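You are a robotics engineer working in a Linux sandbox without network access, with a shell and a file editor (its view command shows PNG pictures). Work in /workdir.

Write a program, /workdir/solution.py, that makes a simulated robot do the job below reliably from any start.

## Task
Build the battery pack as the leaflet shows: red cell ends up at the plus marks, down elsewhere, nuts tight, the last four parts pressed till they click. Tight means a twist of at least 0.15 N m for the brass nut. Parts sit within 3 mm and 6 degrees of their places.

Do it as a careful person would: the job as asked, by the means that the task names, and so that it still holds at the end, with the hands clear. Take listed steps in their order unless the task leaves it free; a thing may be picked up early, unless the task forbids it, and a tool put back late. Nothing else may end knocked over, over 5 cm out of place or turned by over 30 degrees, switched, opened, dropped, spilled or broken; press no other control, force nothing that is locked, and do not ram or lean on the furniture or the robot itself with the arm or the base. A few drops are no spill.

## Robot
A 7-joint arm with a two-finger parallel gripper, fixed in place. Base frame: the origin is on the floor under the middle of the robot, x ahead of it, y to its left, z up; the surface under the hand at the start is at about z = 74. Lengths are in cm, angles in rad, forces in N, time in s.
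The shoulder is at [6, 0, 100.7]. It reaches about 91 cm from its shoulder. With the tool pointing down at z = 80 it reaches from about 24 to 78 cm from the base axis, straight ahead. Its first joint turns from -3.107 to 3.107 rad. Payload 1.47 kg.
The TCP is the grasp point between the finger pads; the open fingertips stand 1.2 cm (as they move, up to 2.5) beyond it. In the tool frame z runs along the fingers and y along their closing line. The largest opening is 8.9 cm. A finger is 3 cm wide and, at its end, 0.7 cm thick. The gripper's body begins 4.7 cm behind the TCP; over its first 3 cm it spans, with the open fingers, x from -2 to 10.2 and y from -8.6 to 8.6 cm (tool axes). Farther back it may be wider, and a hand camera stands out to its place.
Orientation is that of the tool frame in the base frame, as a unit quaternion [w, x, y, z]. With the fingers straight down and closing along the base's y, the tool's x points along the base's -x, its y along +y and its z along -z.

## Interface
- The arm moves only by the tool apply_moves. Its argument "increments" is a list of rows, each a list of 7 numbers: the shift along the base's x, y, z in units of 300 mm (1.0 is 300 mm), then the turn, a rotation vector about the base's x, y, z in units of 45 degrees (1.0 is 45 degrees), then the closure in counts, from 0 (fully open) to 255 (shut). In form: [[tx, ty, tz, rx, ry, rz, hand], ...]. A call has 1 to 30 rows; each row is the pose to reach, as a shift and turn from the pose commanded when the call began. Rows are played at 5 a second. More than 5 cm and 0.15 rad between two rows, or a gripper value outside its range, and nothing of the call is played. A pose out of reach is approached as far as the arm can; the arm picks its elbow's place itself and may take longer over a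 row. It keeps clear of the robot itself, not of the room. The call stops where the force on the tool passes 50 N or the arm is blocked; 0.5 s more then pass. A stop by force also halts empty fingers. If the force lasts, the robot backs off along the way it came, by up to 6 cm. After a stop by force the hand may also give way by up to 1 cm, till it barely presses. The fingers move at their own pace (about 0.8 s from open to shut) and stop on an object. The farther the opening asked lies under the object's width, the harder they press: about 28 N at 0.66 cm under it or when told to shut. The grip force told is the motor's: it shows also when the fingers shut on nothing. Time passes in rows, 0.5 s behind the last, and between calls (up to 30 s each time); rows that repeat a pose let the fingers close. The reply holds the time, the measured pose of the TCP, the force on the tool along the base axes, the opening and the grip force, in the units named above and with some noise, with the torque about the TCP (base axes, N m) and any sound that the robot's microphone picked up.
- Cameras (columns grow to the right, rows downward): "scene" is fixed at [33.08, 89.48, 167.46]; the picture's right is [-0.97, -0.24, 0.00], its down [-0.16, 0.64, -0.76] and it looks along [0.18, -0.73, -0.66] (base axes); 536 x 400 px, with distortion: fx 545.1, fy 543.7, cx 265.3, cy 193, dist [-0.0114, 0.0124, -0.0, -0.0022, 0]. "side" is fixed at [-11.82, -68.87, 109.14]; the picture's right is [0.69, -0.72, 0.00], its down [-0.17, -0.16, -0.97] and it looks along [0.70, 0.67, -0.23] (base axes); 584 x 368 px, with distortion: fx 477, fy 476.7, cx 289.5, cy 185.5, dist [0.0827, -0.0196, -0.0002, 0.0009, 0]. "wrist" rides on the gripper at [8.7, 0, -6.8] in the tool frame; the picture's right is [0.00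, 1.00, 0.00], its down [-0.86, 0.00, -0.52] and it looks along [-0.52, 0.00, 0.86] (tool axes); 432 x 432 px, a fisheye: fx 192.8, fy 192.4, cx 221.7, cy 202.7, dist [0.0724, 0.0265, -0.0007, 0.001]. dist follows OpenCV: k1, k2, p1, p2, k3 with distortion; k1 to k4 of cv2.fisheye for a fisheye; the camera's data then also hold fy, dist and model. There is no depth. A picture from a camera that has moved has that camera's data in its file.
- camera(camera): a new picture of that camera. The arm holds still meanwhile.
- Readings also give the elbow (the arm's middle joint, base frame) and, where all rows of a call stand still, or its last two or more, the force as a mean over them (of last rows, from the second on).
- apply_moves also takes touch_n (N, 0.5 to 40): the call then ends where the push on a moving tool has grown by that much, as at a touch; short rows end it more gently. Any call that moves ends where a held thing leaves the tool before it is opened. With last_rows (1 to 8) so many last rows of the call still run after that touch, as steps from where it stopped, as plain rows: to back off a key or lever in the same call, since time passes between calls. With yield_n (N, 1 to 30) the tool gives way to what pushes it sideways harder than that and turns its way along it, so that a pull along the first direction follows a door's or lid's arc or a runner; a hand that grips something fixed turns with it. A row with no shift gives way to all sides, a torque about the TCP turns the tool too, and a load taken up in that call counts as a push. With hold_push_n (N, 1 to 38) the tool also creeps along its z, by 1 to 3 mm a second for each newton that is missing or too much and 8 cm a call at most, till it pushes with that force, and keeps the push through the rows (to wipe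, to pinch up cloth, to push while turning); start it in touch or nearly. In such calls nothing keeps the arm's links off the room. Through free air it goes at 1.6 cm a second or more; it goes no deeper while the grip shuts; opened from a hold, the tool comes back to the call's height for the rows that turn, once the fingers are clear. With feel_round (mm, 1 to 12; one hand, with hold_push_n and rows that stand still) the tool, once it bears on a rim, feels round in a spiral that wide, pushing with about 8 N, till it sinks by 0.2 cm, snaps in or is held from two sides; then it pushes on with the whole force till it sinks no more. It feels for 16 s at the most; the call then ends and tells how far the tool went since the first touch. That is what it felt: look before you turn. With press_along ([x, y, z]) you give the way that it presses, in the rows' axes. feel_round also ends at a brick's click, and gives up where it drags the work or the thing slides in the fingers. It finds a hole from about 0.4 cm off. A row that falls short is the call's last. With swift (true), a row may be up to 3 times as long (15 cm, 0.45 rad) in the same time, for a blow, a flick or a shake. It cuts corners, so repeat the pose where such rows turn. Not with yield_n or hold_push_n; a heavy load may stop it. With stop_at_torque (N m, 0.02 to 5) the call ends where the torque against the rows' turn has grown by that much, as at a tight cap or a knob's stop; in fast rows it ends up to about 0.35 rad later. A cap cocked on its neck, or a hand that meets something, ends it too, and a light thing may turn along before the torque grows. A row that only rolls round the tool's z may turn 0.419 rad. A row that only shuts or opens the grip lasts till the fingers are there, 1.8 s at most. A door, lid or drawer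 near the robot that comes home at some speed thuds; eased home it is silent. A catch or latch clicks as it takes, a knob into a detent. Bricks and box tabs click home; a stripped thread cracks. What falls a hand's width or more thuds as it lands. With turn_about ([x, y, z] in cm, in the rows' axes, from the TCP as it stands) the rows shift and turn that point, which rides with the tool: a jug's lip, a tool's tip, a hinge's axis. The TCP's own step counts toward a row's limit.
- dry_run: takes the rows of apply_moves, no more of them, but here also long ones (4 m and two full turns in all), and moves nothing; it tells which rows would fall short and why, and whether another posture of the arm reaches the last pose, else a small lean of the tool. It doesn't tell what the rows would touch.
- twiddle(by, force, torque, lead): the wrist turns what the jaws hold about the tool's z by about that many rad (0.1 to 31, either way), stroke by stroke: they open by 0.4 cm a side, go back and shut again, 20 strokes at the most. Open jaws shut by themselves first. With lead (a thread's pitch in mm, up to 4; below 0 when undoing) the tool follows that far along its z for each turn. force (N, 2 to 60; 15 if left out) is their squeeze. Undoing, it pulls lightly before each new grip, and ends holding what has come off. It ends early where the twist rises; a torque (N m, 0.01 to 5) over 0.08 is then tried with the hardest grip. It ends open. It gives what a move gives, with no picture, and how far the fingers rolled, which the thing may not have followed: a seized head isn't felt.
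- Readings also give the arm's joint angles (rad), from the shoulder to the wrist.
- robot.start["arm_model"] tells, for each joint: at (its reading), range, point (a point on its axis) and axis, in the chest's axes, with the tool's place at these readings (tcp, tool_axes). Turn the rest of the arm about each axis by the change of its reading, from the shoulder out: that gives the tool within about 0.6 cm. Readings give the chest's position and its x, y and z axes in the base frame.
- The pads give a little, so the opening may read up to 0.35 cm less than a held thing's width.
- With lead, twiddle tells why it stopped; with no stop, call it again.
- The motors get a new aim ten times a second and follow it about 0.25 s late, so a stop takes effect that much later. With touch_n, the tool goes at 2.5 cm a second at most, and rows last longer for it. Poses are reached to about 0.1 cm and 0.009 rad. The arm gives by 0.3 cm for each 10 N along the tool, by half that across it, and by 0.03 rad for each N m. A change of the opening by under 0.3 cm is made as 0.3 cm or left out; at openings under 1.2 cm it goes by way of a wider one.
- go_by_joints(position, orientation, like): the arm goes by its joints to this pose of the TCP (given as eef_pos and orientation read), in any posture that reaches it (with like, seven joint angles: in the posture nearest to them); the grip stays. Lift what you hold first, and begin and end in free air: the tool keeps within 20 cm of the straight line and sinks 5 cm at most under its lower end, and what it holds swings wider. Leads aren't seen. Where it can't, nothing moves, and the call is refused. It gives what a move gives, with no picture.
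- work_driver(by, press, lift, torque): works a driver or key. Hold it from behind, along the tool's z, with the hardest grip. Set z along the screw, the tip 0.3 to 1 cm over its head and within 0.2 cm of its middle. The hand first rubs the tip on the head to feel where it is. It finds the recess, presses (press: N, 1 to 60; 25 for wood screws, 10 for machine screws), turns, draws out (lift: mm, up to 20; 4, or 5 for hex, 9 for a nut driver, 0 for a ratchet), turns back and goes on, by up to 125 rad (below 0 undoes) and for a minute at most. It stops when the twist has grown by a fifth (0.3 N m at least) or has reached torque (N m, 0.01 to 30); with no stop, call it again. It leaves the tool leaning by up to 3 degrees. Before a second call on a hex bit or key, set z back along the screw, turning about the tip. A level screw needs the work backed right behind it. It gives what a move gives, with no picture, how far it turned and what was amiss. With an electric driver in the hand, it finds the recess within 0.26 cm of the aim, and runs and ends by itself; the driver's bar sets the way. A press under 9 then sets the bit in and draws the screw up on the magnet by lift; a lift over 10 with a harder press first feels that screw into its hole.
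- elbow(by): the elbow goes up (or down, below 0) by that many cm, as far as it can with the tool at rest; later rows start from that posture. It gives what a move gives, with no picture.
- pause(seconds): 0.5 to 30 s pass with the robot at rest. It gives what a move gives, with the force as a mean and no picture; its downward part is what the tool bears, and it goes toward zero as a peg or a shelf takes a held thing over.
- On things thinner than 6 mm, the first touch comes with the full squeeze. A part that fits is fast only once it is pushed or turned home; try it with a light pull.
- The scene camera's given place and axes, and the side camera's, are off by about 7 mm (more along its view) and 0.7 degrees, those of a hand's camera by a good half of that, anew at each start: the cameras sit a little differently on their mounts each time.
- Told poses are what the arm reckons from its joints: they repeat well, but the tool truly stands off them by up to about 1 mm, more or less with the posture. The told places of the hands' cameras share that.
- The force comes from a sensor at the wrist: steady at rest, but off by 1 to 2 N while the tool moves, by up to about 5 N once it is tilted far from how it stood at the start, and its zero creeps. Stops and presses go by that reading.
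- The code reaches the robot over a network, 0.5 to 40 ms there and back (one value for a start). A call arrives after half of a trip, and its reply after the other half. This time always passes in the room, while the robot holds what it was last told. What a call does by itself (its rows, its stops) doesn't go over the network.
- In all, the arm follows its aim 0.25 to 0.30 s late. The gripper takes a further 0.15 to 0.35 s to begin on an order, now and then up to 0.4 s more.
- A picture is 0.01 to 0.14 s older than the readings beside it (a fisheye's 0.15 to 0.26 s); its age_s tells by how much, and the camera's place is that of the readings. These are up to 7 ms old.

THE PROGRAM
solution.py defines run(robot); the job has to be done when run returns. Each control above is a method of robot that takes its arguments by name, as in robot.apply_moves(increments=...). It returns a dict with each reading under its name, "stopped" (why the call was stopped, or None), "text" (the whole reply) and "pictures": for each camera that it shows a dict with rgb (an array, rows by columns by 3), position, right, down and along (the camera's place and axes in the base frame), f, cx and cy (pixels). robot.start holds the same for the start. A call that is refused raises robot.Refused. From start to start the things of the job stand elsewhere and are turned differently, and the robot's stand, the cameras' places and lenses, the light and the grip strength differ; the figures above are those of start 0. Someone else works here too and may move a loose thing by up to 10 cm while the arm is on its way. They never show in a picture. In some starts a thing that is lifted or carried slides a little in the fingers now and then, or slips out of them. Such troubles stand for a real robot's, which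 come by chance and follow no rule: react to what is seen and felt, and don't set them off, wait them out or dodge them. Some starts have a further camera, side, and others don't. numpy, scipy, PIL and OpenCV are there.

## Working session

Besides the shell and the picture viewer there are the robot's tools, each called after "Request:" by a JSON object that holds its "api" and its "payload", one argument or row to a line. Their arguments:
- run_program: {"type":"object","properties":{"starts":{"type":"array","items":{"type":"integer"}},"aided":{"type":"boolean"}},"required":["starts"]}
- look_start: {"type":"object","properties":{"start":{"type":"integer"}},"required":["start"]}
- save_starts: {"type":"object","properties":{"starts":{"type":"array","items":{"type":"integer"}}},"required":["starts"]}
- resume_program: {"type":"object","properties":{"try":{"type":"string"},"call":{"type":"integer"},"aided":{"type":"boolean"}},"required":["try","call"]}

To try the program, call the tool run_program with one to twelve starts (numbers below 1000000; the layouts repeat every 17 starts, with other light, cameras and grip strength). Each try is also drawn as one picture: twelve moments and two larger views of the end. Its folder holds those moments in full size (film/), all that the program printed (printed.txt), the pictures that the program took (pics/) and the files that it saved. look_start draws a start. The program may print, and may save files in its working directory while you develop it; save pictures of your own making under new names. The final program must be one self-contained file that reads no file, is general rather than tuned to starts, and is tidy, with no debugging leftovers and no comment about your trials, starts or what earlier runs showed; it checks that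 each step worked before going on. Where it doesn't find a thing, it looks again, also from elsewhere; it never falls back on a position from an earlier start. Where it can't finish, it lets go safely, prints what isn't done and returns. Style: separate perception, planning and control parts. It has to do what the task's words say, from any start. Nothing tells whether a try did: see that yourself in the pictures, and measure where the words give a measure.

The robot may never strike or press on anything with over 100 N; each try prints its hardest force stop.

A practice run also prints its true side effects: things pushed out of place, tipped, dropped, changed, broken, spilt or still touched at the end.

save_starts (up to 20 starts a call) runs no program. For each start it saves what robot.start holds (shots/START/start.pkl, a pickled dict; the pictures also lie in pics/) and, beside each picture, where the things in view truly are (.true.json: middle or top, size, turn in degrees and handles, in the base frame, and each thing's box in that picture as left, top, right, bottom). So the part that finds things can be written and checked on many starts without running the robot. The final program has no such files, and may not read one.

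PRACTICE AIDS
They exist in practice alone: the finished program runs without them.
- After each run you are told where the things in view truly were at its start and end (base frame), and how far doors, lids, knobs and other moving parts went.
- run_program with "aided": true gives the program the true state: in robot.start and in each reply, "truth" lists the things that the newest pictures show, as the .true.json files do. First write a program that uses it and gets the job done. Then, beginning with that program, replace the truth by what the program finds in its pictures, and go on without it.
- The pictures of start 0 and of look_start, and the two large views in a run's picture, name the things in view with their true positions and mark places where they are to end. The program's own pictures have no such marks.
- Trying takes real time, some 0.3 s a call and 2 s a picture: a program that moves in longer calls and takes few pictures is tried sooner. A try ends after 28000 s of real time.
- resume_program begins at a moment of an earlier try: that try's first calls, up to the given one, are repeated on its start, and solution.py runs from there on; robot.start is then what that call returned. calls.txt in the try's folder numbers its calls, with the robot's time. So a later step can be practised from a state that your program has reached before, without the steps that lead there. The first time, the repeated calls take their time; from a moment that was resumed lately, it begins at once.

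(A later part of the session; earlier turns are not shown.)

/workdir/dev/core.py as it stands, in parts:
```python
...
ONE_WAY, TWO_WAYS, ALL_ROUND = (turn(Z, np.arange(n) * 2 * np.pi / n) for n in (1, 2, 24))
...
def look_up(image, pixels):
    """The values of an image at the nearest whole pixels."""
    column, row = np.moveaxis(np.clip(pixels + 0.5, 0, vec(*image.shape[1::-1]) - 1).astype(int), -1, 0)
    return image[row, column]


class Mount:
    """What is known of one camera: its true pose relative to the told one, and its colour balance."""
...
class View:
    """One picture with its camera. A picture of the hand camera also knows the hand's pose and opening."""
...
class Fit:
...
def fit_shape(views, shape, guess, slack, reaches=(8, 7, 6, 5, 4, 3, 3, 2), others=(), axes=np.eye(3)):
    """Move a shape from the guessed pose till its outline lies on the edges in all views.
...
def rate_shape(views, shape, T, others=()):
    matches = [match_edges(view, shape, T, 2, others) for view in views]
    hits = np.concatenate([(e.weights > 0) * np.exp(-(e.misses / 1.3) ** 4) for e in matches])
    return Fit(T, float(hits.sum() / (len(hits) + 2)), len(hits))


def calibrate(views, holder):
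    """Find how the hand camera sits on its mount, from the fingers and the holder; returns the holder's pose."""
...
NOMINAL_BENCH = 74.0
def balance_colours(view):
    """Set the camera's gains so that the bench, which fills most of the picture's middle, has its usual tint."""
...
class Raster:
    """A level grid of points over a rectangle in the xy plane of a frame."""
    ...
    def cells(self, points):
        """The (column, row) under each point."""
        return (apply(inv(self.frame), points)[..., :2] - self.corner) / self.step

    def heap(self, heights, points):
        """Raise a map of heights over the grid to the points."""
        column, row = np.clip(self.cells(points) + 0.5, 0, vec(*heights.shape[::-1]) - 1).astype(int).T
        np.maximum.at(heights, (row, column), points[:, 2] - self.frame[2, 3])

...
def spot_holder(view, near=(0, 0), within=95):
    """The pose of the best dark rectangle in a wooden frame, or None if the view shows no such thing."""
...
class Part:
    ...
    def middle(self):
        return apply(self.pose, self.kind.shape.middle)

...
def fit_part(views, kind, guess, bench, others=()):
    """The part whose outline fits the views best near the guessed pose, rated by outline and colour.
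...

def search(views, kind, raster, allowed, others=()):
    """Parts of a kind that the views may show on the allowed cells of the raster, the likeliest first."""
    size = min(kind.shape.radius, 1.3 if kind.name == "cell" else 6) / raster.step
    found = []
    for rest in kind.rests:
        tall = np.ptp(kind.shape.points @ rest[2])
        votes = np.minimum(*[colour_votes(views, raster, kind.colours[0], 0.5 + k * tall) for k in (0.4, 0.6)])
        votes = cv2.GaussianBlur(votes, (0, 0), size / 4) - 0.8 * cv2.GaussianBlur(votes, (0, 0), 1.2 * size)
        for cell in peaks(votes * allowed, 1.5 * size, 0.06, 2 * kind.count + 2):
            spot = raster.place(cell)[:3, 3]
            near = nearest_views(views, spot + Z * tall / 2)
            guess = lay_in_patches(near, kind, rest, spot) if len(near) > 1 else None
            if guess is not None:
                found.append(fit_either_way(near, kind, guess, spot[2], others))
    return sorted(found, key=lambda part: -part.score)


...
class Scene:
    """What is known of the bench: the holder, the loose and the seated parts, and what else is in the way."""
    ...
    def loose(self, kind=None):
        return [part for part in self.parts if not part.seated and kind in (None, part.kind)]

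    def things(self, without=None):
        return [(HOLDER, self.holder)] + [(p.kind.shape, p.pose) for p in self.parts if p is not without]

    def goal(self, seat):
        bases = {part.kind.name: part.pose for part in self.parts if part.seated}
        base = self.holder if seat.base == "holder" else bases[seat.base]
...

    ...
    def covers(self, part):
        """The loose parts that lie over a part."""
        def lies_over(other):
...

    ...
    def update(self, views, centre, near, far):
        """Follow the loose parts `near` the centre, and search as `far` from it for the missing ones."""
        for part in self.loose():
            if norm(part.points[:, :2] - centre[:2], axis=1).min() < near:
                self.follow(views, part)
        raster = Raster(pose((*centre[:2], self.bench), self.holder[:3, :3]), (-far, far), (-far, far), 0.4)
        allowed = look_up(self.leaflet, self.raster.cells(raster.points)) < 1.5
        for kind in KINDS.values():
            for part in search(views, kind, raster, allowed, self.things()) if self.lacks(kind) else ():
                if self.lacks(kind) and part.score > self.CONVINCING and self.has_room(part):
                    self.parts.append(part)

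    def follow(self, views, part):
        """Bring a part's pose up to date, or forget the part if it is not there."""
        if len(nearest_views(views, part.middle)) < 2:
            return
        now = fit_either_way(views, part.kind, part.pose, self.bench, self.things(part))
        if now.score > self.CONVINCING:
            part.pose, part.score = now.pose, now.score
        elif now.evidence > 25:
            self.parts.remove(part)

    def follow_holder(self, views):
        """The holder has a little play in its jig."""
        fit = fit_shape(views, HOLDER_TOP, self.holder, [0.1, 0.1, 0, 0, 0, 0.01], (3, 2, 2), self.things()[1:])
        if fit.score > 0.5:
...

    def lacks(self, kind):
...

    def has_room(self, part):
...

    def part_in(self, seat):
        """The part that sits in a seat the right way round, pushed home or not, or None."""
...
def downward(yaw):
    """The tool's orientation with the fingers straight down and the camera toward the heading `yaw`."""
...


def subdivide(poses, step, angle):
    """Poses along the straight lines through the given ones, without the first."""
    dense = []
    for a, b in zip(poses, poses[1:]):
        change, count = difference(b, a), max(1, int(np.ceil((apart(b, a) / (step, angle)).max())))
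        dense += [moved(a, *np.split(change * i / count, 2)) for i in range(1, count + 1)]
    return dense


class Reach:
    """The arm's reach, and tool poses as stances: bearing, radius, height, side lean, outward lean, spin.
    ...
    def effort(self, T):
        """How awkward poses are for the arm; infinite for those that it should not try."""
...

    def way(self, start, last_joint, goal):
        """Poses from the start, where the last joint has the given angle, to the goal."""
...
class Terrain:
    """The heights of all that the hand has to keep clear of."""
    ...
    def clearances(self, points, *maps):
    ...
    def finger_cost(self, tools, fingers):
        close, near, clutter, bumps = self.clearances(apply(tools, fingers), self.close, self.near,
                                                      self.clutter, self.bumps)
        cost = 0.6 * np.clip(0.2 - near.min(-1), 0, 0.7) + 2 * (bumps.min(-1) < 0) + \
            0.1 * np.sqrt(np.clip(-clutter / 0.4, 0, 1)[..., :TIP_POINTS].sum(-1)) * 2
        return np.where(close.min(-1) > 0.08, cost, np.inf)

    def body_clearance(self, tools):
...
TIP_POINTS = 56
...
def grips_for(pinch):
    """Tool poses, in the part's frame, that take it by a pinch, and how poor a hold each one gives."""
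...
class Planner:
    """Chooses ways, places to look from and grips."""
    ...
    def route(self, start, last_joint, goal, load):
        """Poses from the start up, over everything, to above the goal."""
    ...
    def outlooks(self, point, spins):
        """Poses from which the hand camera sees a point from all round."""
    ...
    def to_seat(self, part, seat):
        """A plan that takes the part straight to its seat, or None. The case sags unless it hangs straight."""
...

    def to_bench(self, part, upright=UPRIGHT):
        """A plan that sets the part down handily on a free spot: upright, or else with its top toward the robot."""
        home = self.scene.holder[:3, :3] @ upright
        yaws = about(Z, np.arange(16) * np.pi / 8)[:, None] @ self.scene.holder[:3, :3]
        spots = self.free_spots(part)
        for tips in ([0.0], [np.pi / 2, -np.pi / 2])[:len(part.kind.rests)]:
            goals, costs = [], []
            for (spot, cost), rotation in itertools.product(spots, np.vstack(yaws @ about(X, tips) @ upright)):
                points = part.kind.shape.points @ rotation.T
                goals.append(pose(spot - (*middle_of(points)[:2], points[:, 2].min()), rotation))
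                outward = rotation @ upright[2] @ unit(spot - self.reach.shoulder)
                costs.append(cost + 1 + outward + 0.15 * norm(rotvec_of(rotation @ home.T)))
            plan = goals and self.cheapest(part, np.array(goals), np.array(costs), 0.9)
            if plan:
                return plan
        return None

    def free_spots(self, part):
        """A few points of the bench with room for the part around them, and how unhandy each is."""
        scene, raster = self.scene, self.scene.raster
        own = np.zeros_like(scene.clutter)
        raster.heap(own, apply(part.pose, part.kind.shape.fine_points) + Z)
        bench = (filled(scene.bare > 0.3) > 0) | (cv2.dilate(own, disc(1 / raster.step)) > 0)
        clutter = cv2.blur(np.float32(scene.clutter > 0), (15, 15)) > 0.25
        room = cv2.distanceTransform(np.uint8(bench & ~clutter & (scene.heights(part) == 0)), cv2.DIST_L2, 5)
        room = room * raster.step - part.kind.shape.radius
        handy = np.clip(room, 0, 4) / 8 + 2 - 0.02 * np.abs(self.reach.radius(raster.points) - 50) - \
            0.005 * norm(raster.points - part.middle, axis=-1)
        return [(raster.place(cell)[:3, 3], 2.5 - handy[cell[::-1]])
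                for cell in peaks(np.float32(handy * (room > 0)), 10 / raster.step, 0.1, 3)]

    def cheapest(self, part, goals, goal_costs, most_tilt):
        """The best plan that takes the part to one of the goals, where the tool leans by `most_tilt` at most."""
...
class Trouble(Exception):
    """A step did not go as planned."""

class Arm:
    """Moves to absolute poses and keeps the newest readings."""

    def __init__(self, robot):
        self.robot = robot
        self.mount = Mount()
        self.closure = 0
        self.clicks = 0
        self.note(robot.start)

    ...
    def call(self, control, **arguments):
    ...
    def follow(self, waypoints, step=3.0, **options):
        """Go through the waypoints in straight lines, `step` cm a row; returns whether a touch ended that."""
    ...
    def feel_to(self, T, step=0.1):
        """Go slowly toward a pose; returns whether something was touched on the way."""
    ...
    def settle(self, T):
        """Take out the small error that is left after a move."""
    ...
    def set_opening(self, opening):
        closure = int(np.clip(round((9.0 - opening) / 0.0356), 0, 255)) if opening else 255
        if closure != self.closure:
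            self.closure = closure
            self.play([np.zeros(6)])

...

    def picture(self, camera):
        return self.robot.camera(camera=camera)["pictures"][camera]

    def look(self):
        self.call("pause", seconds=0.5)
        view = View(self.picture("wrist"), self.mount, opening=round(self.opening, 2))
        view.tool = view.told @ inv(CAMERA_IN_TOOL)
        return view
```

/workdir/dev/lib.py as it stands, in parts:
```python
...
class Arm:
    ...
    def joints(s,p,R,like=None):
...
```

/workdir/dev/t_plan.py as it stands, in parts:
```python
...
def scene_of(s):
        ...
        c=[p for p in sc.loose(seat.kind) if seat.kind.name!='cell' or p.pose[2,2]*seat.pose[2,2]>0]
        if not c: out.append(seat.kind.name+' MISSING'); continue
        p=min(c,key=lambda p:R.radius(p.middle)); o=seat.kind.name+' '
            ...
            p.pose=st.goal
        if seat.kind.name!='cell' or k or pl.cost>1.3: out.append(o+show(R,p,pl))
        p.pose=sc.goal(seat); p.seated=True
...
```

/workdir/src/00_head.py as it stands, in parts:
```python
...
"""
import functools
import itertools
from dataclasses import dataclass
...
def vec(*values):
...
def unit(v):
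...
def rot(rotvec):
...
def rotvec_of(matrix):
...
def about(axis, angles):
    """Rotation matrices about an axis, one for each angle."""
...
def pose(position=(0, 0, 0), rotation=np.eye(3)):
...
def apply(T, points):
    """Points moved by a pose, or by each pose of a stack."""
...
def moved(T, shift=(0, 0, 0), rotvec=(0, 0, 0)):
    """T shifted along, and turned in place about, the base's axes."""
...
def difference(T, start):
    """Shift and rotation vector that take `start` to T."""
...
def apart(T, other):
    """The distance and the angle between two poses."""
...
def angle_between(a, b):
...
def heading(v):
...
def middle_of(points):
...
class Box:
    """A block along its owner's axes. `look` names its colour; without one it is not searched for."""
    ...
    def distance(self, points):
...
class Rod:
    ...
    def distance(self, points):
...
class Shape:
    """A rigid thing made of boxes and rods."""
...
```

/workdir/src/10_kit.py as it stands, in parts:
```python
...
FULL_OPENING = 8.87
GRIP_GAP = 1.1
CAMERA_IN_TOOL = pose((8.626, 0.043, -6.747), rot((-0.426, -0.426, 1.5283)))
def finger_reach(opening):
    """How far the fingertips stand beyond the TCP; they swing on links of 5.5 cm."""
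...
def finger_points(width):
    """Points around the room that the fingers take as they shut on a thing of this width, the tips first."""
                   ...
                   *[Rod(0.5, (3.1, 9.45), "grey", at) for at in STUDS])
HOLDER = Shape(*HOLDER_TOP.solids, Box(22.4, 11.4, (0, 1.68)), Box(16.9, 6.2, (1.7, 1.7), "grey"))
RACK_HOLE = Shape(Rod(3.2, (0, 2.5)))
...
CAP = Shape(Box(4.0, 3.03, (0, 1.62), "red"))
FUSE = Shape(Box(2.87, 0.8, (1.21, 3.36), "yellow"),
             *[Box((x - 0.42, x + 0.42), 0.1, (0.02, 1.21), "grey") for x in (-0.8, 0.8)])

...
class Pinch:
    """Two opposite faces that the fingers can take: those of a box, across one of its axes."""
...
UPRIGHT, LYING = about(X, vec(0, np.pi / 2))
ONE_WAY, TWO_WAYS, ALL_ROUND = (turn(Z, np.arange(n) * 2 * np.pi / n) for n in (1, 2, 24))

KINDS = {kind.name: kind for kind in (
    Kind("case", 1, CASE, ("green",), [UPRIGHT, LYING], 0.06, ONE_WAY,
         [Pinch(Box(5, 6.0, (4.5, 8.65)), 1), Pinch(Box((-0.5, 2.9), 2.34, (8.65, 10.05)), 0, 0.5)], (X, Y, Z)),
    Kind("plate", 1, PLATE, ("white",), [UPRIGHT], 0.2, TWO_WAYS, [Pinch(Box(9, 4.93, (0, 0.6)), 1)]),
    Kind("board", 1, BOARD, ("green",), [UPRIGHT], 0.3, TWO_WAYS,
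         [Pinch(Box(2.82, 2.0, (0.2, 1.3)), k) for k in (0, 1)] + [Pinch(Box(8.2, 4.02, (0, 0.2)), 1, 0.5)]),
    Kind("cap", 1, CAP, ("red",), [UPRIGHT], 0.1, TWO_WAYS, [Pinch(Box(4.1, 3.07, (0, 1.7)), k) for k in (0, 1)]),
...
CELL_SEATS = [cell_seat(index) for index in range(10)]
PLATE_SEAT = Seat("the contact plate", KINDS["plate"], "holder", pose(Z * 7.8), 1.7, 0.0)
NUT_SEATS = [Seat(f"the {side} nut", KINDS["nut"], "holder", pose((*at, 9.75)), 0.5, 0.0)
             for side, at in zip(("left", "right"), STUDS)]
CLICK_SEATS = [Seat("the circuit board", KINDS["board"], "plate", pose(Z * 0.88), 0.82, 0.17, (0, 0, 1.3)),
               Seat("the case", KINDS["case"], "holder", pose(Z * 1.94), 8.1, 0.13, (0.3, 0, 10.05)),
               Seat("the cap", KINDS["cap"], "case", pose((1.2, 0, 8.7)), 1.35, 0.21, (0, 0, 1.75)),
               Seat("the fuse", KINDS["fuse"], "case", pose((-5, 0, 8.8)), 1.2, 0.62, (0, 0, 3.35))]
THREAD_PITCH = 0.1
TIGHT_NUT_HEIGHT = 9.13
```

View /tmp/m.png

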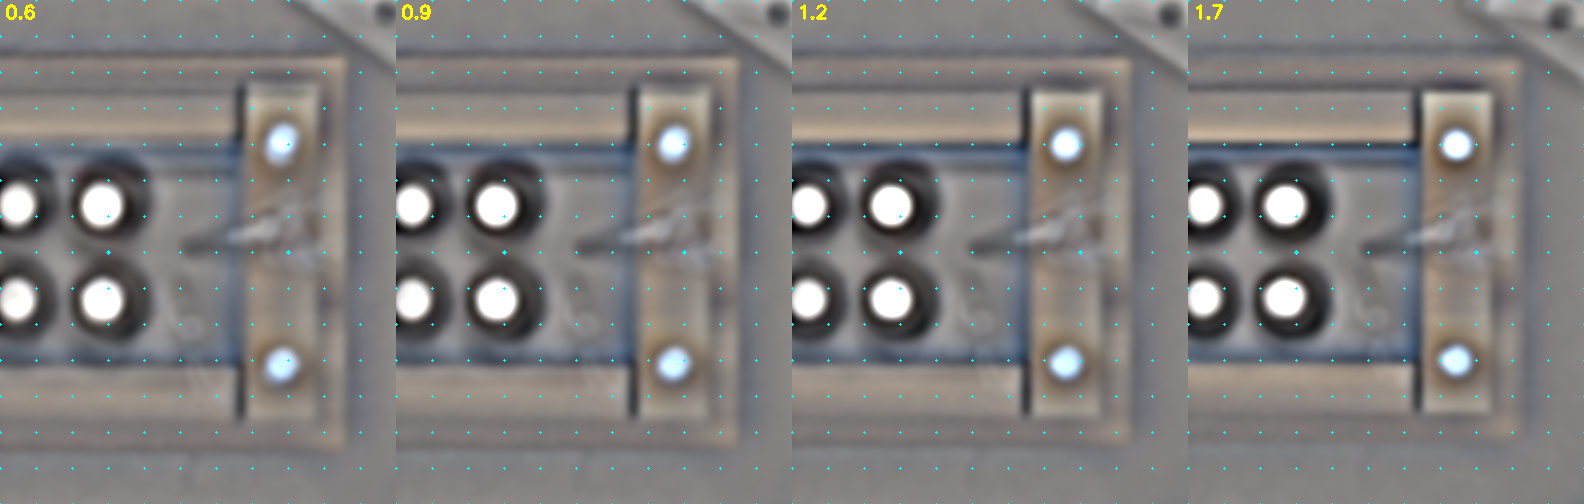

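```bash
cd /workdir && python - <<'E'
p='/workdir/src/10_kit.py'; s=open(p).read()
s=s.replace('''Box(22.4, 11.4, (0, 1.68)), Box(16.9, 6.2, (1.7, 1.7), "grey"))''','''Box(22.9, 10.8, (0, 0.85)), Box(20.9, 8.9, (0.85, 1.68)),
               Box(16.9, 6.2, (1.7, 1.7), "grey"))''')
s=s.replace('''FUSE = Shape(Box(2.87, 0.8, (1.21, 3.36), "yellow"),
''','''FUSE = Shape(Box(2.96, 0.84, (1.18, 3.4)), *[Box(2.88, (y, y), (1.22, 3.36), "yellow") for y in (-0.43, 0.43)],
''')
s=s.replace('''TWO_WAYS, [Pinch(Box(9, 4.93, (0, 0.6)), 1)]),''','''TWO_WAYS,
         [Pinch(Box(15.4, 4.93, (-0.1, 0.6)), 1)] +
         [Pinch(Box((x - 0.3, x + 0.3), 0.3, (0.6, 1.7)), 0, 1.2) for x in (-3.3, 3.3)]),''').replace("Box(8.2, 4.02, (0, 0.2)), 1, 0.5)","Box(8.2, 4.02, (-0.3, 0.2)), 1, 0.7)")
open(p,'w').write(s)
p='/workdir/src/45_grasp.py'; s=open(p).read()
a=s.index('    def to_bench'); b=s.index('    def free_spots')
s=s[:a]+'''    def to_bench(self, part, upright=UPRIGHT):
        """A plan that sets the part on a free spot: upright, or else lying so that it is easy to stand up."""
        home = self.scene.holder[:3, :3]
        turns = about(Z, np.arange(16) * np.pi / 8)[:, None] @ home
        terrain, spots = Terrain(self.scene, self.reach, part), self.free_spots(part)
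        for tips in ([0.0], [np.pi / 2, -np.pi / 2])[:len(part.kind.rests)]:
            goals, costs = [], []
            for (spot, cost), rotation in itertools.product(spots, np.vstack(turns @ about(X, tips))):
                points = part.kind.shape.points @ (rotation @ upright).T
                cost += 0.15 * norm(rotvec_of(rotation @ home.T))
                if any(tips):
                    slanted = pose(spot + Z * np.ptp(points[:, 2]) + rotation[:, 2] * part.kind.shape.radius * 0.7,
                                   downward(heading(-rotation[:, 2])) @ rot(Y * np.pi / 4))
                    cost += self.reach.effort(slanted) + 5 * (terrain.body_clearance(slanted) < 0.5)
                goals.append(pose(spot - (*middle_of(points)[:2], points[:, 2].min()), rotation @ upright))
                costs.append(cost)
            plan = goals and self.cheapest(part, np.array(goals), np.array(costs), 1.0)
            if plan:
                return plan
        return None

'''+s[b:]
s=s.replace("self.reach.radius(raster.points) - 50","self.reach.radius(raster.points) - 55")
s=s.replace('''            0.1 * np.sqrt(np.clip(-clutter / 0.4, 0, 1)[..., :TIP_POINTS].sum(-1)) * 2''','''            0.15 * np.sqrt((clutter[..., :TIP_POINTS] < 0).sum(-1))''')
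open(p,'w').write(s)
p='/workdir/dev/t_plan.py'; s=open(p).read()
s=s.replace("        if not c:","        if seat.base=='case' and sc.lacks(KINDS['case']): continue\n        if not c:").replace("if seat.kind.name!='cell' or k or pl.cost>1.3","if k or not pl or pl.cost>1.8")
open(p,'w').write(s)
E
cat > src/60_hand.py <<'E'


# ======================================================================================================
# Control: looking around
# ======================================================================================================


class Lookout:
    """Takes the hand camera where it is needed, and keeps the scene up to date."""

    def __init__(self, arm, reach):
        self.arm, self.reach = arm, reach
        self.scene = self.planner = None

    def travel(self, goal, load=None):
        """Go over everything to above a pose; `load` holds the points of what is carried, in the tool's frame."""
        fingers = finger_points(round(min(self.arm.opening, FULL_OPENING - GRIP_GAP), 1))
        points = fingers if load is None else np.vstack([fingers, load])
        self.arm.follow(self.planner.route(self.arm.tool, self.arm.joints[6], goal, points), 4.0)

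    def look_from(self, tools):
        """Pictures from poses high over the bench."""
        views = []
        for tool in tools:
            rise = moved(self.arm.tool, Z * max(0, tool[2, 3] - self.arm.tool[2, 3]))
            self.arm.follow(self.reach.way(rise, self.arm.joints[6], tool), 4.0)
            views.append(self.arm.look())
        return views

    def sweep(self, holder):
        """Pictures of the whole bench around the holder."""
        bearing, height = self.reach.bearing(holder[:3, 3]), holder[2, 3] + 30
        return self.look_from(self.reach.tool(bearing + aside, radius, height, lean=lean)
                              for radius, lean, span in ((43, 0.12, -0.75), (56, 0.3, 0.7), (72, 0.35, -0.55))
                              for aside in np.linspace(span, -span, 5))

    def circle(self, holder):
        """Pictures of the holder from all round."""
        tools = []
        for spin, tilt, height in ((0, 0, 24), (2.3, 0.3, 18), (0.8, 0.3, 17), (-0.8, 0, 17), (-2.3, 0.3, 17)):
            rotation = downward(self.reach.bearing(holder[:3, 3]) + spin) @ rot(Y * tilt)
            sight, camera = rotation @ vec(-0.35, 0, 0.93), rotation @ CAMERA_IN_TOOL[:3, 3]
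            tools.append(pose(apply(holder, Z * 3) + sight * (height - 3 + camera[2]) / sight[2] - camera, rotation))
        return self.look_from(tools)

    def first_glimpses(self):
        """Yield the pictures of the fixed cameras, and then pictures from all round the robot."""
        for name, picture in self.arm.robot.start["pictures"].items():
            if name != "wrist":
                yield View(picture, Mount())
        ahead = self.reach.bearing(self.arm.tool[:3, 3])
        for aside in (0, 0.6, -0.6, -1.2, 1.2):
            yield from self.look_from([self.reach.tool(ahead + aside, 50, NOMINAL_BENCH + 36, lean=0.3)])

    def find_holder(self):
        """Find the holder, calibrate the hand camera on it, and take stock of the bench."""
        for glimpse in self.first_glimpses():
            balance_colours(glimpse)
            guess = spot_holder(glimpse)
            if guess is None:
                continue
            views = self.sweep(guess)
            close = self.circle(guess)
            balance_colours(close[0])
            for view in close:
                holder = spot_holder(view, guess[:2, 3], 20)
                holder = calibrate(close + views, guess if holder is None else holder)
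                if rate_shape(close, HOLDER, holder).score > 0.65:
                    self.scene = Scene(holder)
                    self.planner = Planner(self.scene, self.reach)
                    return self.scene.survey(close + views)
        raise Trouble("the holder was not found")

    def survey(self):
        self.travel(self.reach.tool(self.reach.bearing(self.arm.tool[:3, 3]), 50, self.scene.bench + 25))
        self.scene.survey(self.sweep(self.scene.holder))

    def inspect(self, point, doubted=None):
        """Look at a point from close by and all round; a `doubted` part is searched for afresh."""
        views = []
        for tool in self.planner.outlooks(point, vec(-2, 0, 2) * np.copysign(1, self.arm.joints[6])):
            self.travel(tool)
            views.append(self.arm.look())
        if norm(point[:2] - self.scene.holder[:2, 3]) < 8:
            self.scene.follow_holder(views)
        if doubted is not None:
            self.scene.reconsider(views, doubted)
        self.scene.update(views, point, 6, 15)


# ======================================================================================================
# Control: handling parts
# ======================================================================================================


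class Handler:
    """Carries, inserts, presses and screws."""

    def __init__(self, lookout):
        self.lookout, self.arm, self.scene = lookout, lookout.arm, lookout.scene

    def transfer(self, part, plan, depth=0.0):
        """Carry out a plan that ends `depth` cm inside a seat, and look at what came of it."""
        try:
            held, seen = self.pick(part, plan)
            self.scene.parts.remove(part)
            try:
                self.place(part, held, seen, plan.goal, depth)
            except Trouble:
                if self.holds(plan.width):
                    self.place(part, held, seen, part.pose, 0.0)
                raise
        finally:
            self.let_go()
        self.lookout.inspect(part.middle)

    def holds(self, width):
        return self.arm.closure == 255 and abs(self.arm.opening - width) < 0.3

    def pick(self, part, plan):
        """Grip a part. Returns its pose in the tool's frame, as reckoned and as the hand camera sees it."""
        arm = self.arm
        arm.set_opening(plan.width + GRIP_GAP)
        standoff = moved(plan.pick, 2.5 * way_out(plan.pick))
        self.lookout.travel(standoff)
        if not arm.feel_to(standoff, 0.5):
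            now = glance(arm.look(), part, self.scene.things(part))
            if now.count > 15 and (now.score < 0.3 or apart(now.pose, part.pose)[0] > 0.5):
                raise Trouble(f"the {part.kind.name} has moved")
            if arm.feel_to(plan.pick, 0.25):
                arm.follow([moved(arm.tool, 0.06 * Z)])
        if apart(arm.tool, plan.pick)[0] > 0.35:
            self.scene.raster.heap(self.scene.bumps, apply(arm.tool, finger_points(plan.width)[:TIP_POINTS]))
            raise Trouble(f"the fingers met something beside the {part.kind.name}")
        held = inv(arm.tool) @ part.pose
        held[1, 3] = (inv(plan.pick) @ part.pose)[1, 3]
        arm.set_opening(0)
        if not self.holds(plan.width):
            raise Trouble(f"the fingers did not close on the {part.kind.name}")
        return held, fit_in_hand(arm.look(), part.kind, held)

    def place(self, part, held, seen, goal, depth):
        """Bring the held part to the goal, allowing for how it has slid in the fingers."""
        arm, width = self.arm, self.arm.opening
        self.lookout.travel(goal @ inv(held), apply(held, part.kind.shape.points))
        for _ in range(3):
            arm.feel_to(moved(goal, Z * (depth + 1.5)) @ inv(held), 0.5)
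            now = fit_in_hand(arm.look(), part.kind, seen.pose)
            slide = now.pose @ inv(seen.pose)
            if now.score < 0.6 * seen.score or norm(apply(now.pose - seen.pose, part.kind.body), axis=1).max() < 0.15:
                break
            held, seen = slide @ held, now
        if not self.holds(width):
            raise Trouble(f"the {part.kind.name} has slipped out of the fingers")
        self.insert(goal @ inv(held), depth)
        part.pose = arm.tool @ held
        self.scene.parts.append(part)

    def insert(self, tool, depth):
        """Lower the tool to a pose; if the part lands on the seat's rim, try again in small circles around."""
        arm, height = self.arm, depth
        rings = [about(Z, np.arange(n) * 2 * np.pi / n) @ X * radius for n, radius in ((1, 0), (6, 0.17), (10, 0.34))]
        for offset in np.vstack(rings):
            above = moved(tool, offset + Z * (height + 0.4))
            if not arm.feel_to(above, 0.3):
                arm.settle(above)
            arm.feel_to(moved(tool, offset - Z * 0.1), 0.1 if depth < 3 else 0.2)
            height = arm.tool[2, 3] - tool[2, 3]
            if height < 0.25 or not depth:
                return
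            arm.follow([moved(arm.tool, Z * 0.4)])
        raise Trouble("the part does not go in")

    def let_go(self):
        if self.arm.closure == 255:
            self.arm.set_opening(self.arm.opening + GRIP_GAP)
        self.arm.follow([moved(self.arm.tool, 2.5 * way_out(self.arm.tool))], 1.0)

    def reach_down(self, point, opening):
        """Bring the fingertips to just over a point of the pack; returns the tool's pose with them at that point."""
        self.arm.set_opening(opening)
        tool = pose(point + Z * finger_reach(opening), downward(heading(self.scene.holder[:3, 1])))
        self.lookout.travel(tool)
        if self.arm.feel_to(moved(tool, Z * 1.3), 0.5):
            raise Trouble("something is in the way over the pack")
        self.arm.settle(moved(tool, Z * 1.3))
        return tool

    def press(self, point):
        """Press a point with the shut fingers; returns whether something clicked."""
        clicks = self.arm.clicks
        tool = self.reach_down(point, 0)
        if self.arm.feel_to(moved(tool, -Z * 0.8), 0.15):
            self.arm.press(tool)
        self.arm.follow([moved(tool, Z * 2.5)], 1.0)
        return self.arm.clicks > clicks

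    def screw(self, nut, angle, torque):
        """Turn a nut down for one spell, by `angle` at most; returns how far it went and whether it met the torque."""
        tool = self.reach_down(nut.middle - Z * 0.35, 3.3)
        if self.arm.feel_to(tool, 0.25) and self.arm.tool[2, 3] > tool[2, 3] + 0.3:
            raise Trouble("the fingers do not get down beside the nut")
        reply = self.arm.twiddle(angle, torque)
        self.let_go()
        return reply["fingers rolled"], "torque asked for" in str(reply["stopped"])
E
cat > src/70_job.py <<'E'


# ======================================================================================================
# Control: the leaflet's steps
# ======================================================================================================


class Builder:
    """Works through the leaflet and checks each step before the next."""

    ATTEMPTS = 9

    def __init__(self, lookout):
        self.lookout, self.scene, self.planner = lookout, lookout.scene, lookout.planner
        self.handler = Handler(lookout)
        self.nuts = []

    def steps(self):
        steps = [(f"placing {seat.name}", functools.partial(self.seat, seat)) for seat in (*CELL_SEATS, PLATE_SEAT)]
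        steps += [(f"screwing on {seat.name}", functools.partial(self.screw_on, seat)) for seat in NUT_SEATS]
        steps += [("tightening the nuts", self.tighten)]
        return steps + [(f"clicking in {seat.name}", functools.partial(self.click_in, seat)) for seat in CLICK_SEATS]

    def seat(self, seat):
        """Bring a part into its seat, and return it once it is seen there."""
        for _ in range(self.ATTEMPTS):
            try:
                if self.scene.part_in(seat) is None:
                    self.advance(self.fetch(seat), seat)
            except Trouble as trouble:
                print(f"While placing {seat.name}: {trouble}")
                self.lookout.inspect(vec(*self.lookout.arm.tool[:2, 3], self.scene.bench))
            part = self.scene.part_in(seat)
            if part is not None:
                part.seated = True
                return part
        raise Trouble(f"{seat.name} could not be placed")

    def fetch(self, seat):
        """The loose part that suits a seat best, freshly looked at."""
        def awkwardness(part):
            return 100 * angle_between(part.pose[:3, 2], seat.pose[:3, 2]) + norm(part.middle - self.scene.holder[:3, 3])

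        searches = [self.uncover, self.lookout.survey]
        for _ in range(self.ATTEMPTS):
            part = min(self.scene.loose(seat.kind), key=awkwardness, default=None)
            if (part is None or awkwardness(part) > 280) and self.scene.lacks(seat.kind) and searches:
                searches.pop()()
            elif part is not None:
                self.lookout.inspect(part.middle, part)
                if part in self.scene.parts:
                    return part
        raise Missing(f"no {seat.kind.name} was found")

    def uncover(self):
        """Lay aside the parts that are propped up on something, which may be a missing part."""
        for part in self.scene.loose():
            if part.kind.name in ("plate", "board") and part.points[:, 2].max() > self.scene.bench + 2.1:
                self.lookout.inspect(part.middle, part)
                if part in self.scene.parts:
                    self.lay_aside(part)

    def lay_aside(self, part):
        plan, spot = self.planner.to_bench(part), part.middle
        if plan is None:
            raise Trouble(f"the {part.kind.name} cannot be gripped")
        self.handler.transfer(part, plan)
        self.lookout.inspect(spot)

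    def advance(self, part, seat):
        """Take the part to its seat, or to a spot from which that is easier, or clear the way to it."""
        blockers = self.scene.covers(part)
        if not blockers:
            plan = self.planner.to_seat(part, seat)
            if plan:
                return self.handler.transfer(part, plan, seat.mouth - seat.release)
            plan = self.planner.to_bench(part, seat.pose[:3, :3])
            if plan:
                return self.handler.transfer(part, plan)
            blockers = sorted((p for p in self.scene.loose() if p is not part and p.distance(part) < 5),
                              key=part.distance)
        if not blockers:
            raise Trouble(f"the {part.kind.name} cannot be gripped")
        self.lookout.inspect(blockers[0].middle, blockers[0])
        if blockers[0] in self.scene.parts:
            self.lay_aside(blockers[0])

    def turn_nut(self, nut, angle, torque):
        """Turn a nut by the angle or till it meets the torque; returns how far it went and whether it met it."""
        total = 0.0
        for _ in range(self.ATTEMPTS):
            rolled, met = self.handler.screw(nut, angle - total, torque)
            total += rolled
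            nut.pose[2, 3] = max(nut.pose[2, 3] - THREAD_PITCH * rolled / (2 * np.pi),
                                 self.scene.bench + TIGHT_NUT_HEIGHT)
            if met or total > angle - 1.5:
                break
        return total, met

    def screw_on(self, seat):
        """Run a nut down to just over the plate; tightened alone, it would lever the plate off."""
        for _ in range(4):
            nut = self.seat(seat)
            gap = nut.middle[2] - self.scene.bench - TIGHT_NUT_HEIGHT
            if gap < 0.3:
                return self.nuts.append(nut)
            self.turn_nut(nut, 2 * np.pi * min(gap - 0.1, 0.5) / THREAD_PITCH, 0.05)
            nut.seated = False
            self.lookout.inspect(nut.middle)
        raise Trouble(f"{seat.name} does not take the thread")

    def tighten(self):
        """Snug both nuts, then tighten them in turn till neither gives any more."""
        for nut in self.nuts[::-1]:
            self.turn_nut(nut, 25, 0.05)
        for _ in range(4):
            results = [self.turn_nut(nut, 12, 0.25) for nut in self.nuts]
            if all(met and rolled < 0.3 for rolled, met in results):
                return
        raise Trouble("the nuts do not get tight")

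    def click_in(self, seat):
        for _ in range(3):
            part = self.seat(seat)
            clicked = self.handler.press(apply(part.pose, seat.button))
            part.seated = False
            self.lookout.inspect(part.middle)
            if clicked and self.scene.part_in(seat):
                return self.seat(seat)
        raise Trouble(f"{seat.name} does not click")


def run(robot):
    arm = Arm(robot)
    lookout = Lookout(arm, Reach(robot.start))
    steps = [("the whole job", None)]
    try:
        lookout.find_holder()
        steps = Builder(lookout).steps()
        while steps:
            steps[0][1]()
            steps.pop(0)
        print("The battery pack is built.")
    except (Trouble, Missing) as trouble:
        print(f"Stopped: {trouble}. Not done: {', '.join(name for name, _ in steps)}.")
    arm.withdraw()
E
python - <<'E'
p='/workdir/src/50_arm.py'; s=open(p).read()
s=s.replace('''class Arm:
''','''class Missing(Exception):
    """A part is nowhere to be found."""


class Arm:
''')
s=s.replace('''    def picture(self, camera):
        return self.robot.camera(camera=camera)["pictures"][camera]
''','''    def twiddle(self, angle, torque):
        reply = self.call("twiddle", by=float(np.clip(angle, 0.1, 31)), force=15, torque=torque, lead=10 * THREAD_PITCH)
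        self.closure = closure_for(self.opening)
        return reply

    def withdraw(self):
        """Take the hand up and clear of the work."""
        with contextlib.suppress(Trouble):
            self.follow([moved(self.tool, Z * 12)])
            self.set_opening(FULL_OPENING)
''').replace('View(self.picture("wrist"), self.mount,','View(self.robot.camera(camera="wrist")["pictures"]["wrist"], self.mount,')
s=s.replace('''        closure = int(np.clip(round((9.0 - opening) / 0.0356), 0, 255)) if opening else 255
        if closure != self.closure:
            self.closure = closure
''','''        if closure_for(opening) != self.closure:
            self.closure = closure_for(opening)
''').replace('''class Arm:
''','''def closure_for(opening):
    return int(np.clip(round((9.0 - opening) / 0.0356), 0, 255)) if opening else 255


class Arm:
''')
open(p,'w').write(s)
p='/workdir/src/00_head.py'; s=open(p).read()
s=s.replace("import functools\n","import contextlib\nimport functools\n")
open(p,'w').write(s)
p='/workdir/src/40_plan.py'; s=open(p).read()
s=s.replace('''def subdivide''','''def way_out(tool):
    """The steepest way up that slides the pads along what is between them."""
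    return unit(Z - tool[2, 1] * tool[:3, 1])


def subdivide''')
open(p,'w').write(s)
p='/workdir/src/30_find.py'; s=open(p).read()
s=s.replace('''def search(''','''def glance(view, part, others):
    """Where on its support a single view shows a part to be."""
    return fit_shape([view], part.kind.shape, part.pose, [0.5, 0.5, 0, 0, 0, 0.1], others=others)


def fit_in_hand(view, kind, held):
    """The fit, in the tool's frame, of a part that can slide and swivel between the pads."""
    fit = fit_shape([view], kind.shape, view.tool @ held, [0.2, 0.02, 0.5, 0.01, 0.1, 0.01], (14, 12, 10, 8, 6, 4, 3, 3, 2),
                    axes=view.tool[:3, :3])
    return Fit(inv(view.tool) @ fit.pose, fit.score, fit.count)


def search(''')
open(p,'w').write(s)
p='/workdir/src/35_scene.py'; s=open(p).read()
s=s.replace('''        raster = Raster(pose((*centre[:2], self.bench), self.holder[:3, :3]), (-far, far), (-far, far), 0.4)
        allowed = look_up(self.leaflet, self.raster.cells(raster.points)) < 1.5
        for kind in KINDS.values():
            for part in search(views, kind, raster, allowed, self.things()) if self.lacks(kind) else ():
                if self.lacks(kind) and part.score > self.CONVINCING and self.has_room(part):
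                    self.parts.append(part)
''','''        for kind in KINDS.values():
            for part in self.candidates(views, kind, centre, far) if self.lacks(kind) else ():
                if self.lacks(kind) and self.has_room(part):
                    self.parts.append(part)

    def candidates(self, views, kind, centre, far, without=None):
        raster = Raster(pose((*centre[:2], self.bench), self.holder[:3, :3]), (-far, far), (-far, far), 0.4)
        allowed = look_up(self.leaflet, self.raster.cells(raster.points)) < 1.5
        return [p for p in search(views, kind, raster, allowed, self.things(without)) if p.score > self.CONVINCING]

    def reconsider(self, views, part):
        """Try whether a part that was seen from afar lies in some quite other way."""
        known = fit_part(views, part.kind, part.pose, self.bench, self.things(part))
        fresh = [p for p in self.candidates(views, part.kind, part.middle, 2 * part.kind.shape.radius, part)
                 if p.distance(part) < 0]
        part.pose = max([known, *fresh], key=lambda p: p.score).pose
''')
open(p,'w').write(s)
E
cat > dev/tail.py <<'E'


# ---------------- development logging ----------------
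import time as _time, pickle as _pickle, traceback as _tb
np.set_printoptions(precision=2, suppress=True, linewidth=200)
_NM = dict(case='pack case', plate='contact plate', board='circuit board', cap='terminal guard', fuse='blade fuse', cell='battery cell', nut='brass nut')
_S = dict(t=0, n=0, truth=[], ev=[], views=[], t0=_time.time())
_print = print
def _log(*a):
    with open('log.txt', 'a') as f: _print('%4.0f #%d' % (_S['t'], _S['n']), *a, file=f)
def print(*a):
    _log('PRINT', *a); _print(str(a[0])[:130])
def _cmp(kind, T):
    m = apply(T, kind.shape.middle); c = [t for t in _S['truth'] or [] if t['name'] == _NM[kind.name]]
    s = '%s %s t%.0f' % (kind.name, m, np.degrees(angle_between(T[:3, 2], Z)))
    if not c: return s
    t = min(c, key=lambda t: norm(vec(*t['centre']) - m))
    return s + ' err%s dt%.0f' % (m - t['centre'], np.degrees(angle_between(T[:3, 2], Z)) - t['tilt'])
def _wrap(cls, name, after=None, before=None):
    f = getattr(cls, name)
    def g(self, *a, **k):
        if before: before(self, *a, **k)
        r = f(self, *a, **k)
        if after: after(self, r, *a, **k)
        return r
    setattr(cls, name, g)
def _note(self, r, reading):
    _S['t'] = reading['time_s']
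    if reading.get('heard') or (reading.get('stopped') and 'as much as was asked' not in reading['stopped']):
        _log('  EVENT', reading.get('heard'), str(reading.get('stopped'))[:110], self.tool[:3, 3], self.force, self.opening)
_wrap(Arm, 'note', _note)
def _look(self, v):
    _S['n'] += 1; v.n = _S['n']; _S['views'].append((v.n, v.opening))
_wrap(Arm, 'look', _look)
def _state(sc): return [(p.kind.name, p.pose.copy(), p.score, p.seated) for p in sc.parts]
def _dump(tag, sc, views, extra=None):
    _S['ev'].append((tag, [v.n for v in views], sc.holder, _state(sc), extra))
    _pickle.dump(dict(ev=_S['ev'], views=_S['views'], offset=views[0].mount.offset, gain=views[0].mount.gain,
                      maps=[np.float16(m) for m in (sc.leaflet, sc.clutter, sc.bare)], frame=sc.raster.frame), open('state.pkl', 'wb'))
def _pre(self, views, centre, near, far):
    _S['before'] = list(self.parts); _dump('update', self, views, (centre, near, far))
def _upd(self, r, views, centre, near, far):
    _dump('after', self, views)
    for p in _S['before']:
        if p not in self.parts: _log('  LOST', _cmp(p.kind, p.pose))
    if far > 30: return _log('survey', ' '.join('%s%.0f' % (p.kind.name[:4], 100 * p.score) for p in self.parts), 'holder', self.holder[:3, 3], 'real %.0f' % (_time.time() - _S['t0']))
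    for p in self.loose():
        if p not in _S['before'] or norm(p.middle[:2] - centre[:2]) < 1.2: _log('  seen' if p in _S['before'] else '  NEW', _cmp(p.kind, p.pose), 's%.2f' % p.score)
_wrap(Scene, 'update', _upd, _pre)
def _tr(self, part, plan, depth=0):
    g = inv(part.pose) @ plan.pick
    _log('transfer' if depth else 'STAGE', part.kind.name, 'c%.1f w%.1f tilt %.0f/%.0f' % (plan.cost, plan.width, np.degrees(angle_between(plan.pick[:3, 2], -Z)), np.degrees(angle_between((plan.goal @ g)[:3, 2], -Z))), 'to', plan.goal[:3, 3], 'real %.0f' % (_time.time() - _S['t0']))
_wrap(Handler, 'transfer', None, _tr)
_fih = fit_in_hand
def fit_in_hand(view, kind, held, *a):
    f = _fih(view, kind, held, *a); _S['ev'].append(('hand', [view.n], kind.name, held, _S['truth']))
    _log('  hand d%s s%.2f n%d' % (difference(f.pose, held), f.score, f.count), _cmp(kind, view.tool @ f.pose).split('] ', 1)[1], 'w', view.opening)
    return f
def _ins0(self, *a): _S['feels'] = 0
def _feel(self, r, *a): _S['feels'] = _S.get('feels', 0) + 1
_wrap(Arm, 'feel_to', _feel)
_wrap(Handler, 'insert', lambda self, r, tool, depth: _log('  in probes %d' % (_S['feels'] // 2), difference(self.arm.tool, tool)[:3], self.arm.force), _ins0)
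_wrap(Handler, 'screw', lambda self, r, nut, a, t: _log('  screw %.1f %.2f' % (a, t), r))
_wrap(Handler, 'press', lambda self, r, p: _log('  press', r))
_run = run
def run(robot):
    cam = robot.camera
    def camera(**k):
        r = cam(**k); _S['truth'] = r.get('truth'); return r
    class R:
        def __getattr__(self, n): return camera if n == 'camera' else getattr(robot, n)
    try: _run(R())
    except Exception: _log(_tb.format_exc()); raise
    _log('END real %.0f' % (_time.time() - _S['t0']))
E
cat > dev/mk.sh <<'E'
#!/bin/sh
# core.py = all of src; solution.py = core + dev logging tail (pass "final" for none)
cd /workdir; cat src/*.py > dev/core.py
if [ "$1" = final ]; then cp dev/core.py solution.py; else cat dev/core.py dev/tail.py > solution.py; fi
E
sh dev/mk.sh; rm /tmp/scene*.pkl; export OMP_NUM_THREADS=1 OPENBLAS_NUM_THREADS=1; python dev/t_plan.py 17 1 2 3 21 5 > /tmp/o1 2>&1 & python dev/t_plan.py 6 7 8 9 12; wait; cat /tmp/o1
```

```text
6 23s case stage c2.2 w3.4 t0/0 > stage c3.4 w3.4 t60/30 > c0.4 w6.0 t0/0; fuse stage c2.4 w2.9 t0/0 > c3.2 w2.9 t60/30
7 22s case stage c3.9 w3.4 t45/45 > c0.4 w6.0 t0/0; fuse stage c2.5 w2.9 t8/8 > stage c3.4 w2.9 t60/30 > c0.1 w2.9 t0/0
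8 27s cell c2.3 w1.8 t22/22; plate c1.8 w0.6 t9/15; fuse stage c4.2 w2.9 t28/15 > stage c3.4 w2.9 t52/38 > c0.1 w2.9 t0/0
9 32s case stage c3.1 w3.4 t0/0 > stage c3.7 w3.4 t52/38 > c0.4 w6.0 t0/0; fuse stage c3.5 w2.9 t23/157 > stage c3.5 w2.9 t52/38 > c0.1 w2.9 t0/0
12 8s cap c2.2 w4.1 t22/23; fuse c3.2 w2.9 t60/30
17 25s board stage NONE > NONE; case stage c4.3 w3.4 t37/53 > c0.4 w6.0 t0/0; fuse stage c3.4 w2.9 t60/30 > c0.1 w2.9 t0/0
1 15s case stage c3.3 w3.4 t0/0 > stage c3.9 w3.4 t52/38 > c0.4 w6.0 t0/0; fuse c3.9 w2.9 t30/60
2 8s case MISSING
3 21s board c4.2 w2.0 t40/45; case stage c3.4 w3.4 t60/30 > c0.4 w6.0 t0/0; cap c3.8 w3.1 t38/38; fuse stage c2.7 w2.9 t17/0 > stage c3.4 w2.9 t60/30 > c0.1 w2.9 t0/0
21 13s nut MISSING; board MISSING; case stage c2.8 w3.4 t1/0 > stage c3.8 w3.4 t38/52 > c0.4 w6.0 t0/0; fuse stage c4.9 w2.9 t53/37 > c0.1 w2.9 t0/0
5 23s board c2.2 w2.8 t30/30; case stage c3.9 w3.4 t38/53 > c0.4 w6.0 t0/0; fuse stage c3.2 w2.9 t8/8 > c3.6 w2.9 t60/30
```

```bash
cd /workdir && cat > /tmp/a.py <<'E'
import sys; sys.path.insert(0,'/workdir/dev')
from t_plan import *
sc,R=scene_of(17); P=Planner(sc,R)
for seat in CLICK_SEATS[1:3]:
    p=sc.loose(seat.kind)[0]; p.pose=sc.goal(seat); p.seated=True
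sc.parts=[p for p in sc.parts if p.kind.name!='cell']
seat=CLICK_SEATS[3]; p=sc.loose(seat.kind)[0]; T=Terrain(sc,R,p); pin=p.kind.pinches[0]; G,C=grips_for(pin); F=finger_points(pin.width)
goal=moved(sc.goal(seat),Z*seat.release)
a=p.pose@G; ok=np.isfinite(R.effort(a)+T.finger_cost(a,F[:56])); print(ok.sum(), p.pose[2])
for tw in TWO_WAYS:
    b=goal@tw@G[ok]; e=np.isfinite(R.effort(b)); print(e.sum(),np.isfinite(T.finger_cost(b[e],F)).sum() if e.any() else 0,(T.body_clearance(b[e])>.7).sum() if e.any() else 0, np.sort(C[ok][e])[:5])
    if e.any(): print(np.sort(T.clearances(apply(b[e],F),T.close)[0].min(1))[-5:])
E
python /tmp/a.py
```

```text
393 [ 0.     1.    -0.    74.422]
0 0 0 []
0 0 0 []
```

```bash
cd /workdir && python - <<'E'
p='/workdir/src/45_grasp.py'; s=open(p).read()
s=s.replace("downward(heading(-rotation[:, 2])) @ rot(Y * np.pi / 4))","downward(heading(rotation[:, 2])) @ rot(-0.6 * Y))").replace("pose(spot + Z * np.ptp(points[:, 2]) + rotation[:, 2] * part.kind.shape.radius * 0.7,","pose(spot + 3 * Z + 0.5 * part.kind.shape.radius * (rotation[:, 2] + Z / 2),")
s=s.replace("for tips in ([0.0], [np.pi / 2, -np.pi / 2])[:len(part.kind.rests)]:","for tips in ([0.0], [np.pi / 2, -np.pi / 2])[part.kind.name == \"fuse\":len(part.kind.rests)]:")
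s=s.replace("self.reach.radius(raster.points) - 55","self.reach.radius(raster.points) - 50")
open(p,'w').write(s)
E
sh dev/mk.sh;  export OMP_NUM_THREADS=1 OPENBLAS_NUM_THREADS=1; python dev/t_plan.py 17 1  3 21 5 > /tmp/o1 2>&1 & python dev/t_plan.py 6 7 8 9 12; wait; cat /tmp/o1
```

```text
6 25s case stage c2.2 w3.4 t0/0 > stage c3.8 w3.4 t37/53 > c0.4 w6.0 t0/0; fuse stage c2.2 w2.9 t0/180 > c3.3 w2.9 t38/53
7 16s case stage c3.9 w3.4 t45/45 > c0.4 w6.0 t0/0; fuse stage c1.9 w2.9 t8/172 > c3.4 w2.9 t38/52
8 25s cell c2.3 w1.8 t22/22; plate c1.8 w0.6 t9/15; fuse stage c4.3 w2.9 t28/165 > c3.7 w2.9 t38/52
9 33s case stage c2.4 w3.4 t0/0 > stage c2.1 w3.4 t0/0 > stage c2.1 w3.4 t0/0 > NONE; fuse stage c3.6 w2.9 t23/23 > c3.7 w2.9 t30/60
12 9s cap c2.2 w4.1 t22/23; fuse c3.2 w2.9 t60/30
17 31s board stage NONE > NONE; case stage c4.1 w3.4 t37/53 > c0.4 w6.0 t0/0; fuse stage c1.8 w2.9 t0/180 > c3.4 w2.9 t38/52
1 17s case stage c2.4 w3.4 t0/0 > stage c1.9 w3.4 t0/0 > stage c1.9 w3.4 t0/0 > NONE; fuse c3.9 w2.9 t30/60
3 20s board c4.2 w2.0 t40/45; case stage c3.3 w3.4 t52/38 > c0.4 w6.0 t0/0; cap c3.8 w3.1 t38/38; fuse stage c2.6 w2.9 t17/180 > c3.5 w2.9 t38/52
21 19s nut MISSING; board MISSING; case stage c2.0 w3.4 t1/0 > stage c1.9 w3.4 t0/0 > stage c1.9 w3.4 t0/0 > NONE; fuse stage c2.0 w2.9 t0/180 > c3.4 w2.9 t37/52
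5 19s board c2.2 w2.8 t30/30; case stage c3.9 w3.4 t38/53 > c0.4 w6.0 t0/0; fuse stage c2.3 w2.9 t8/172 > c3.3 w2.9 t38/53
```

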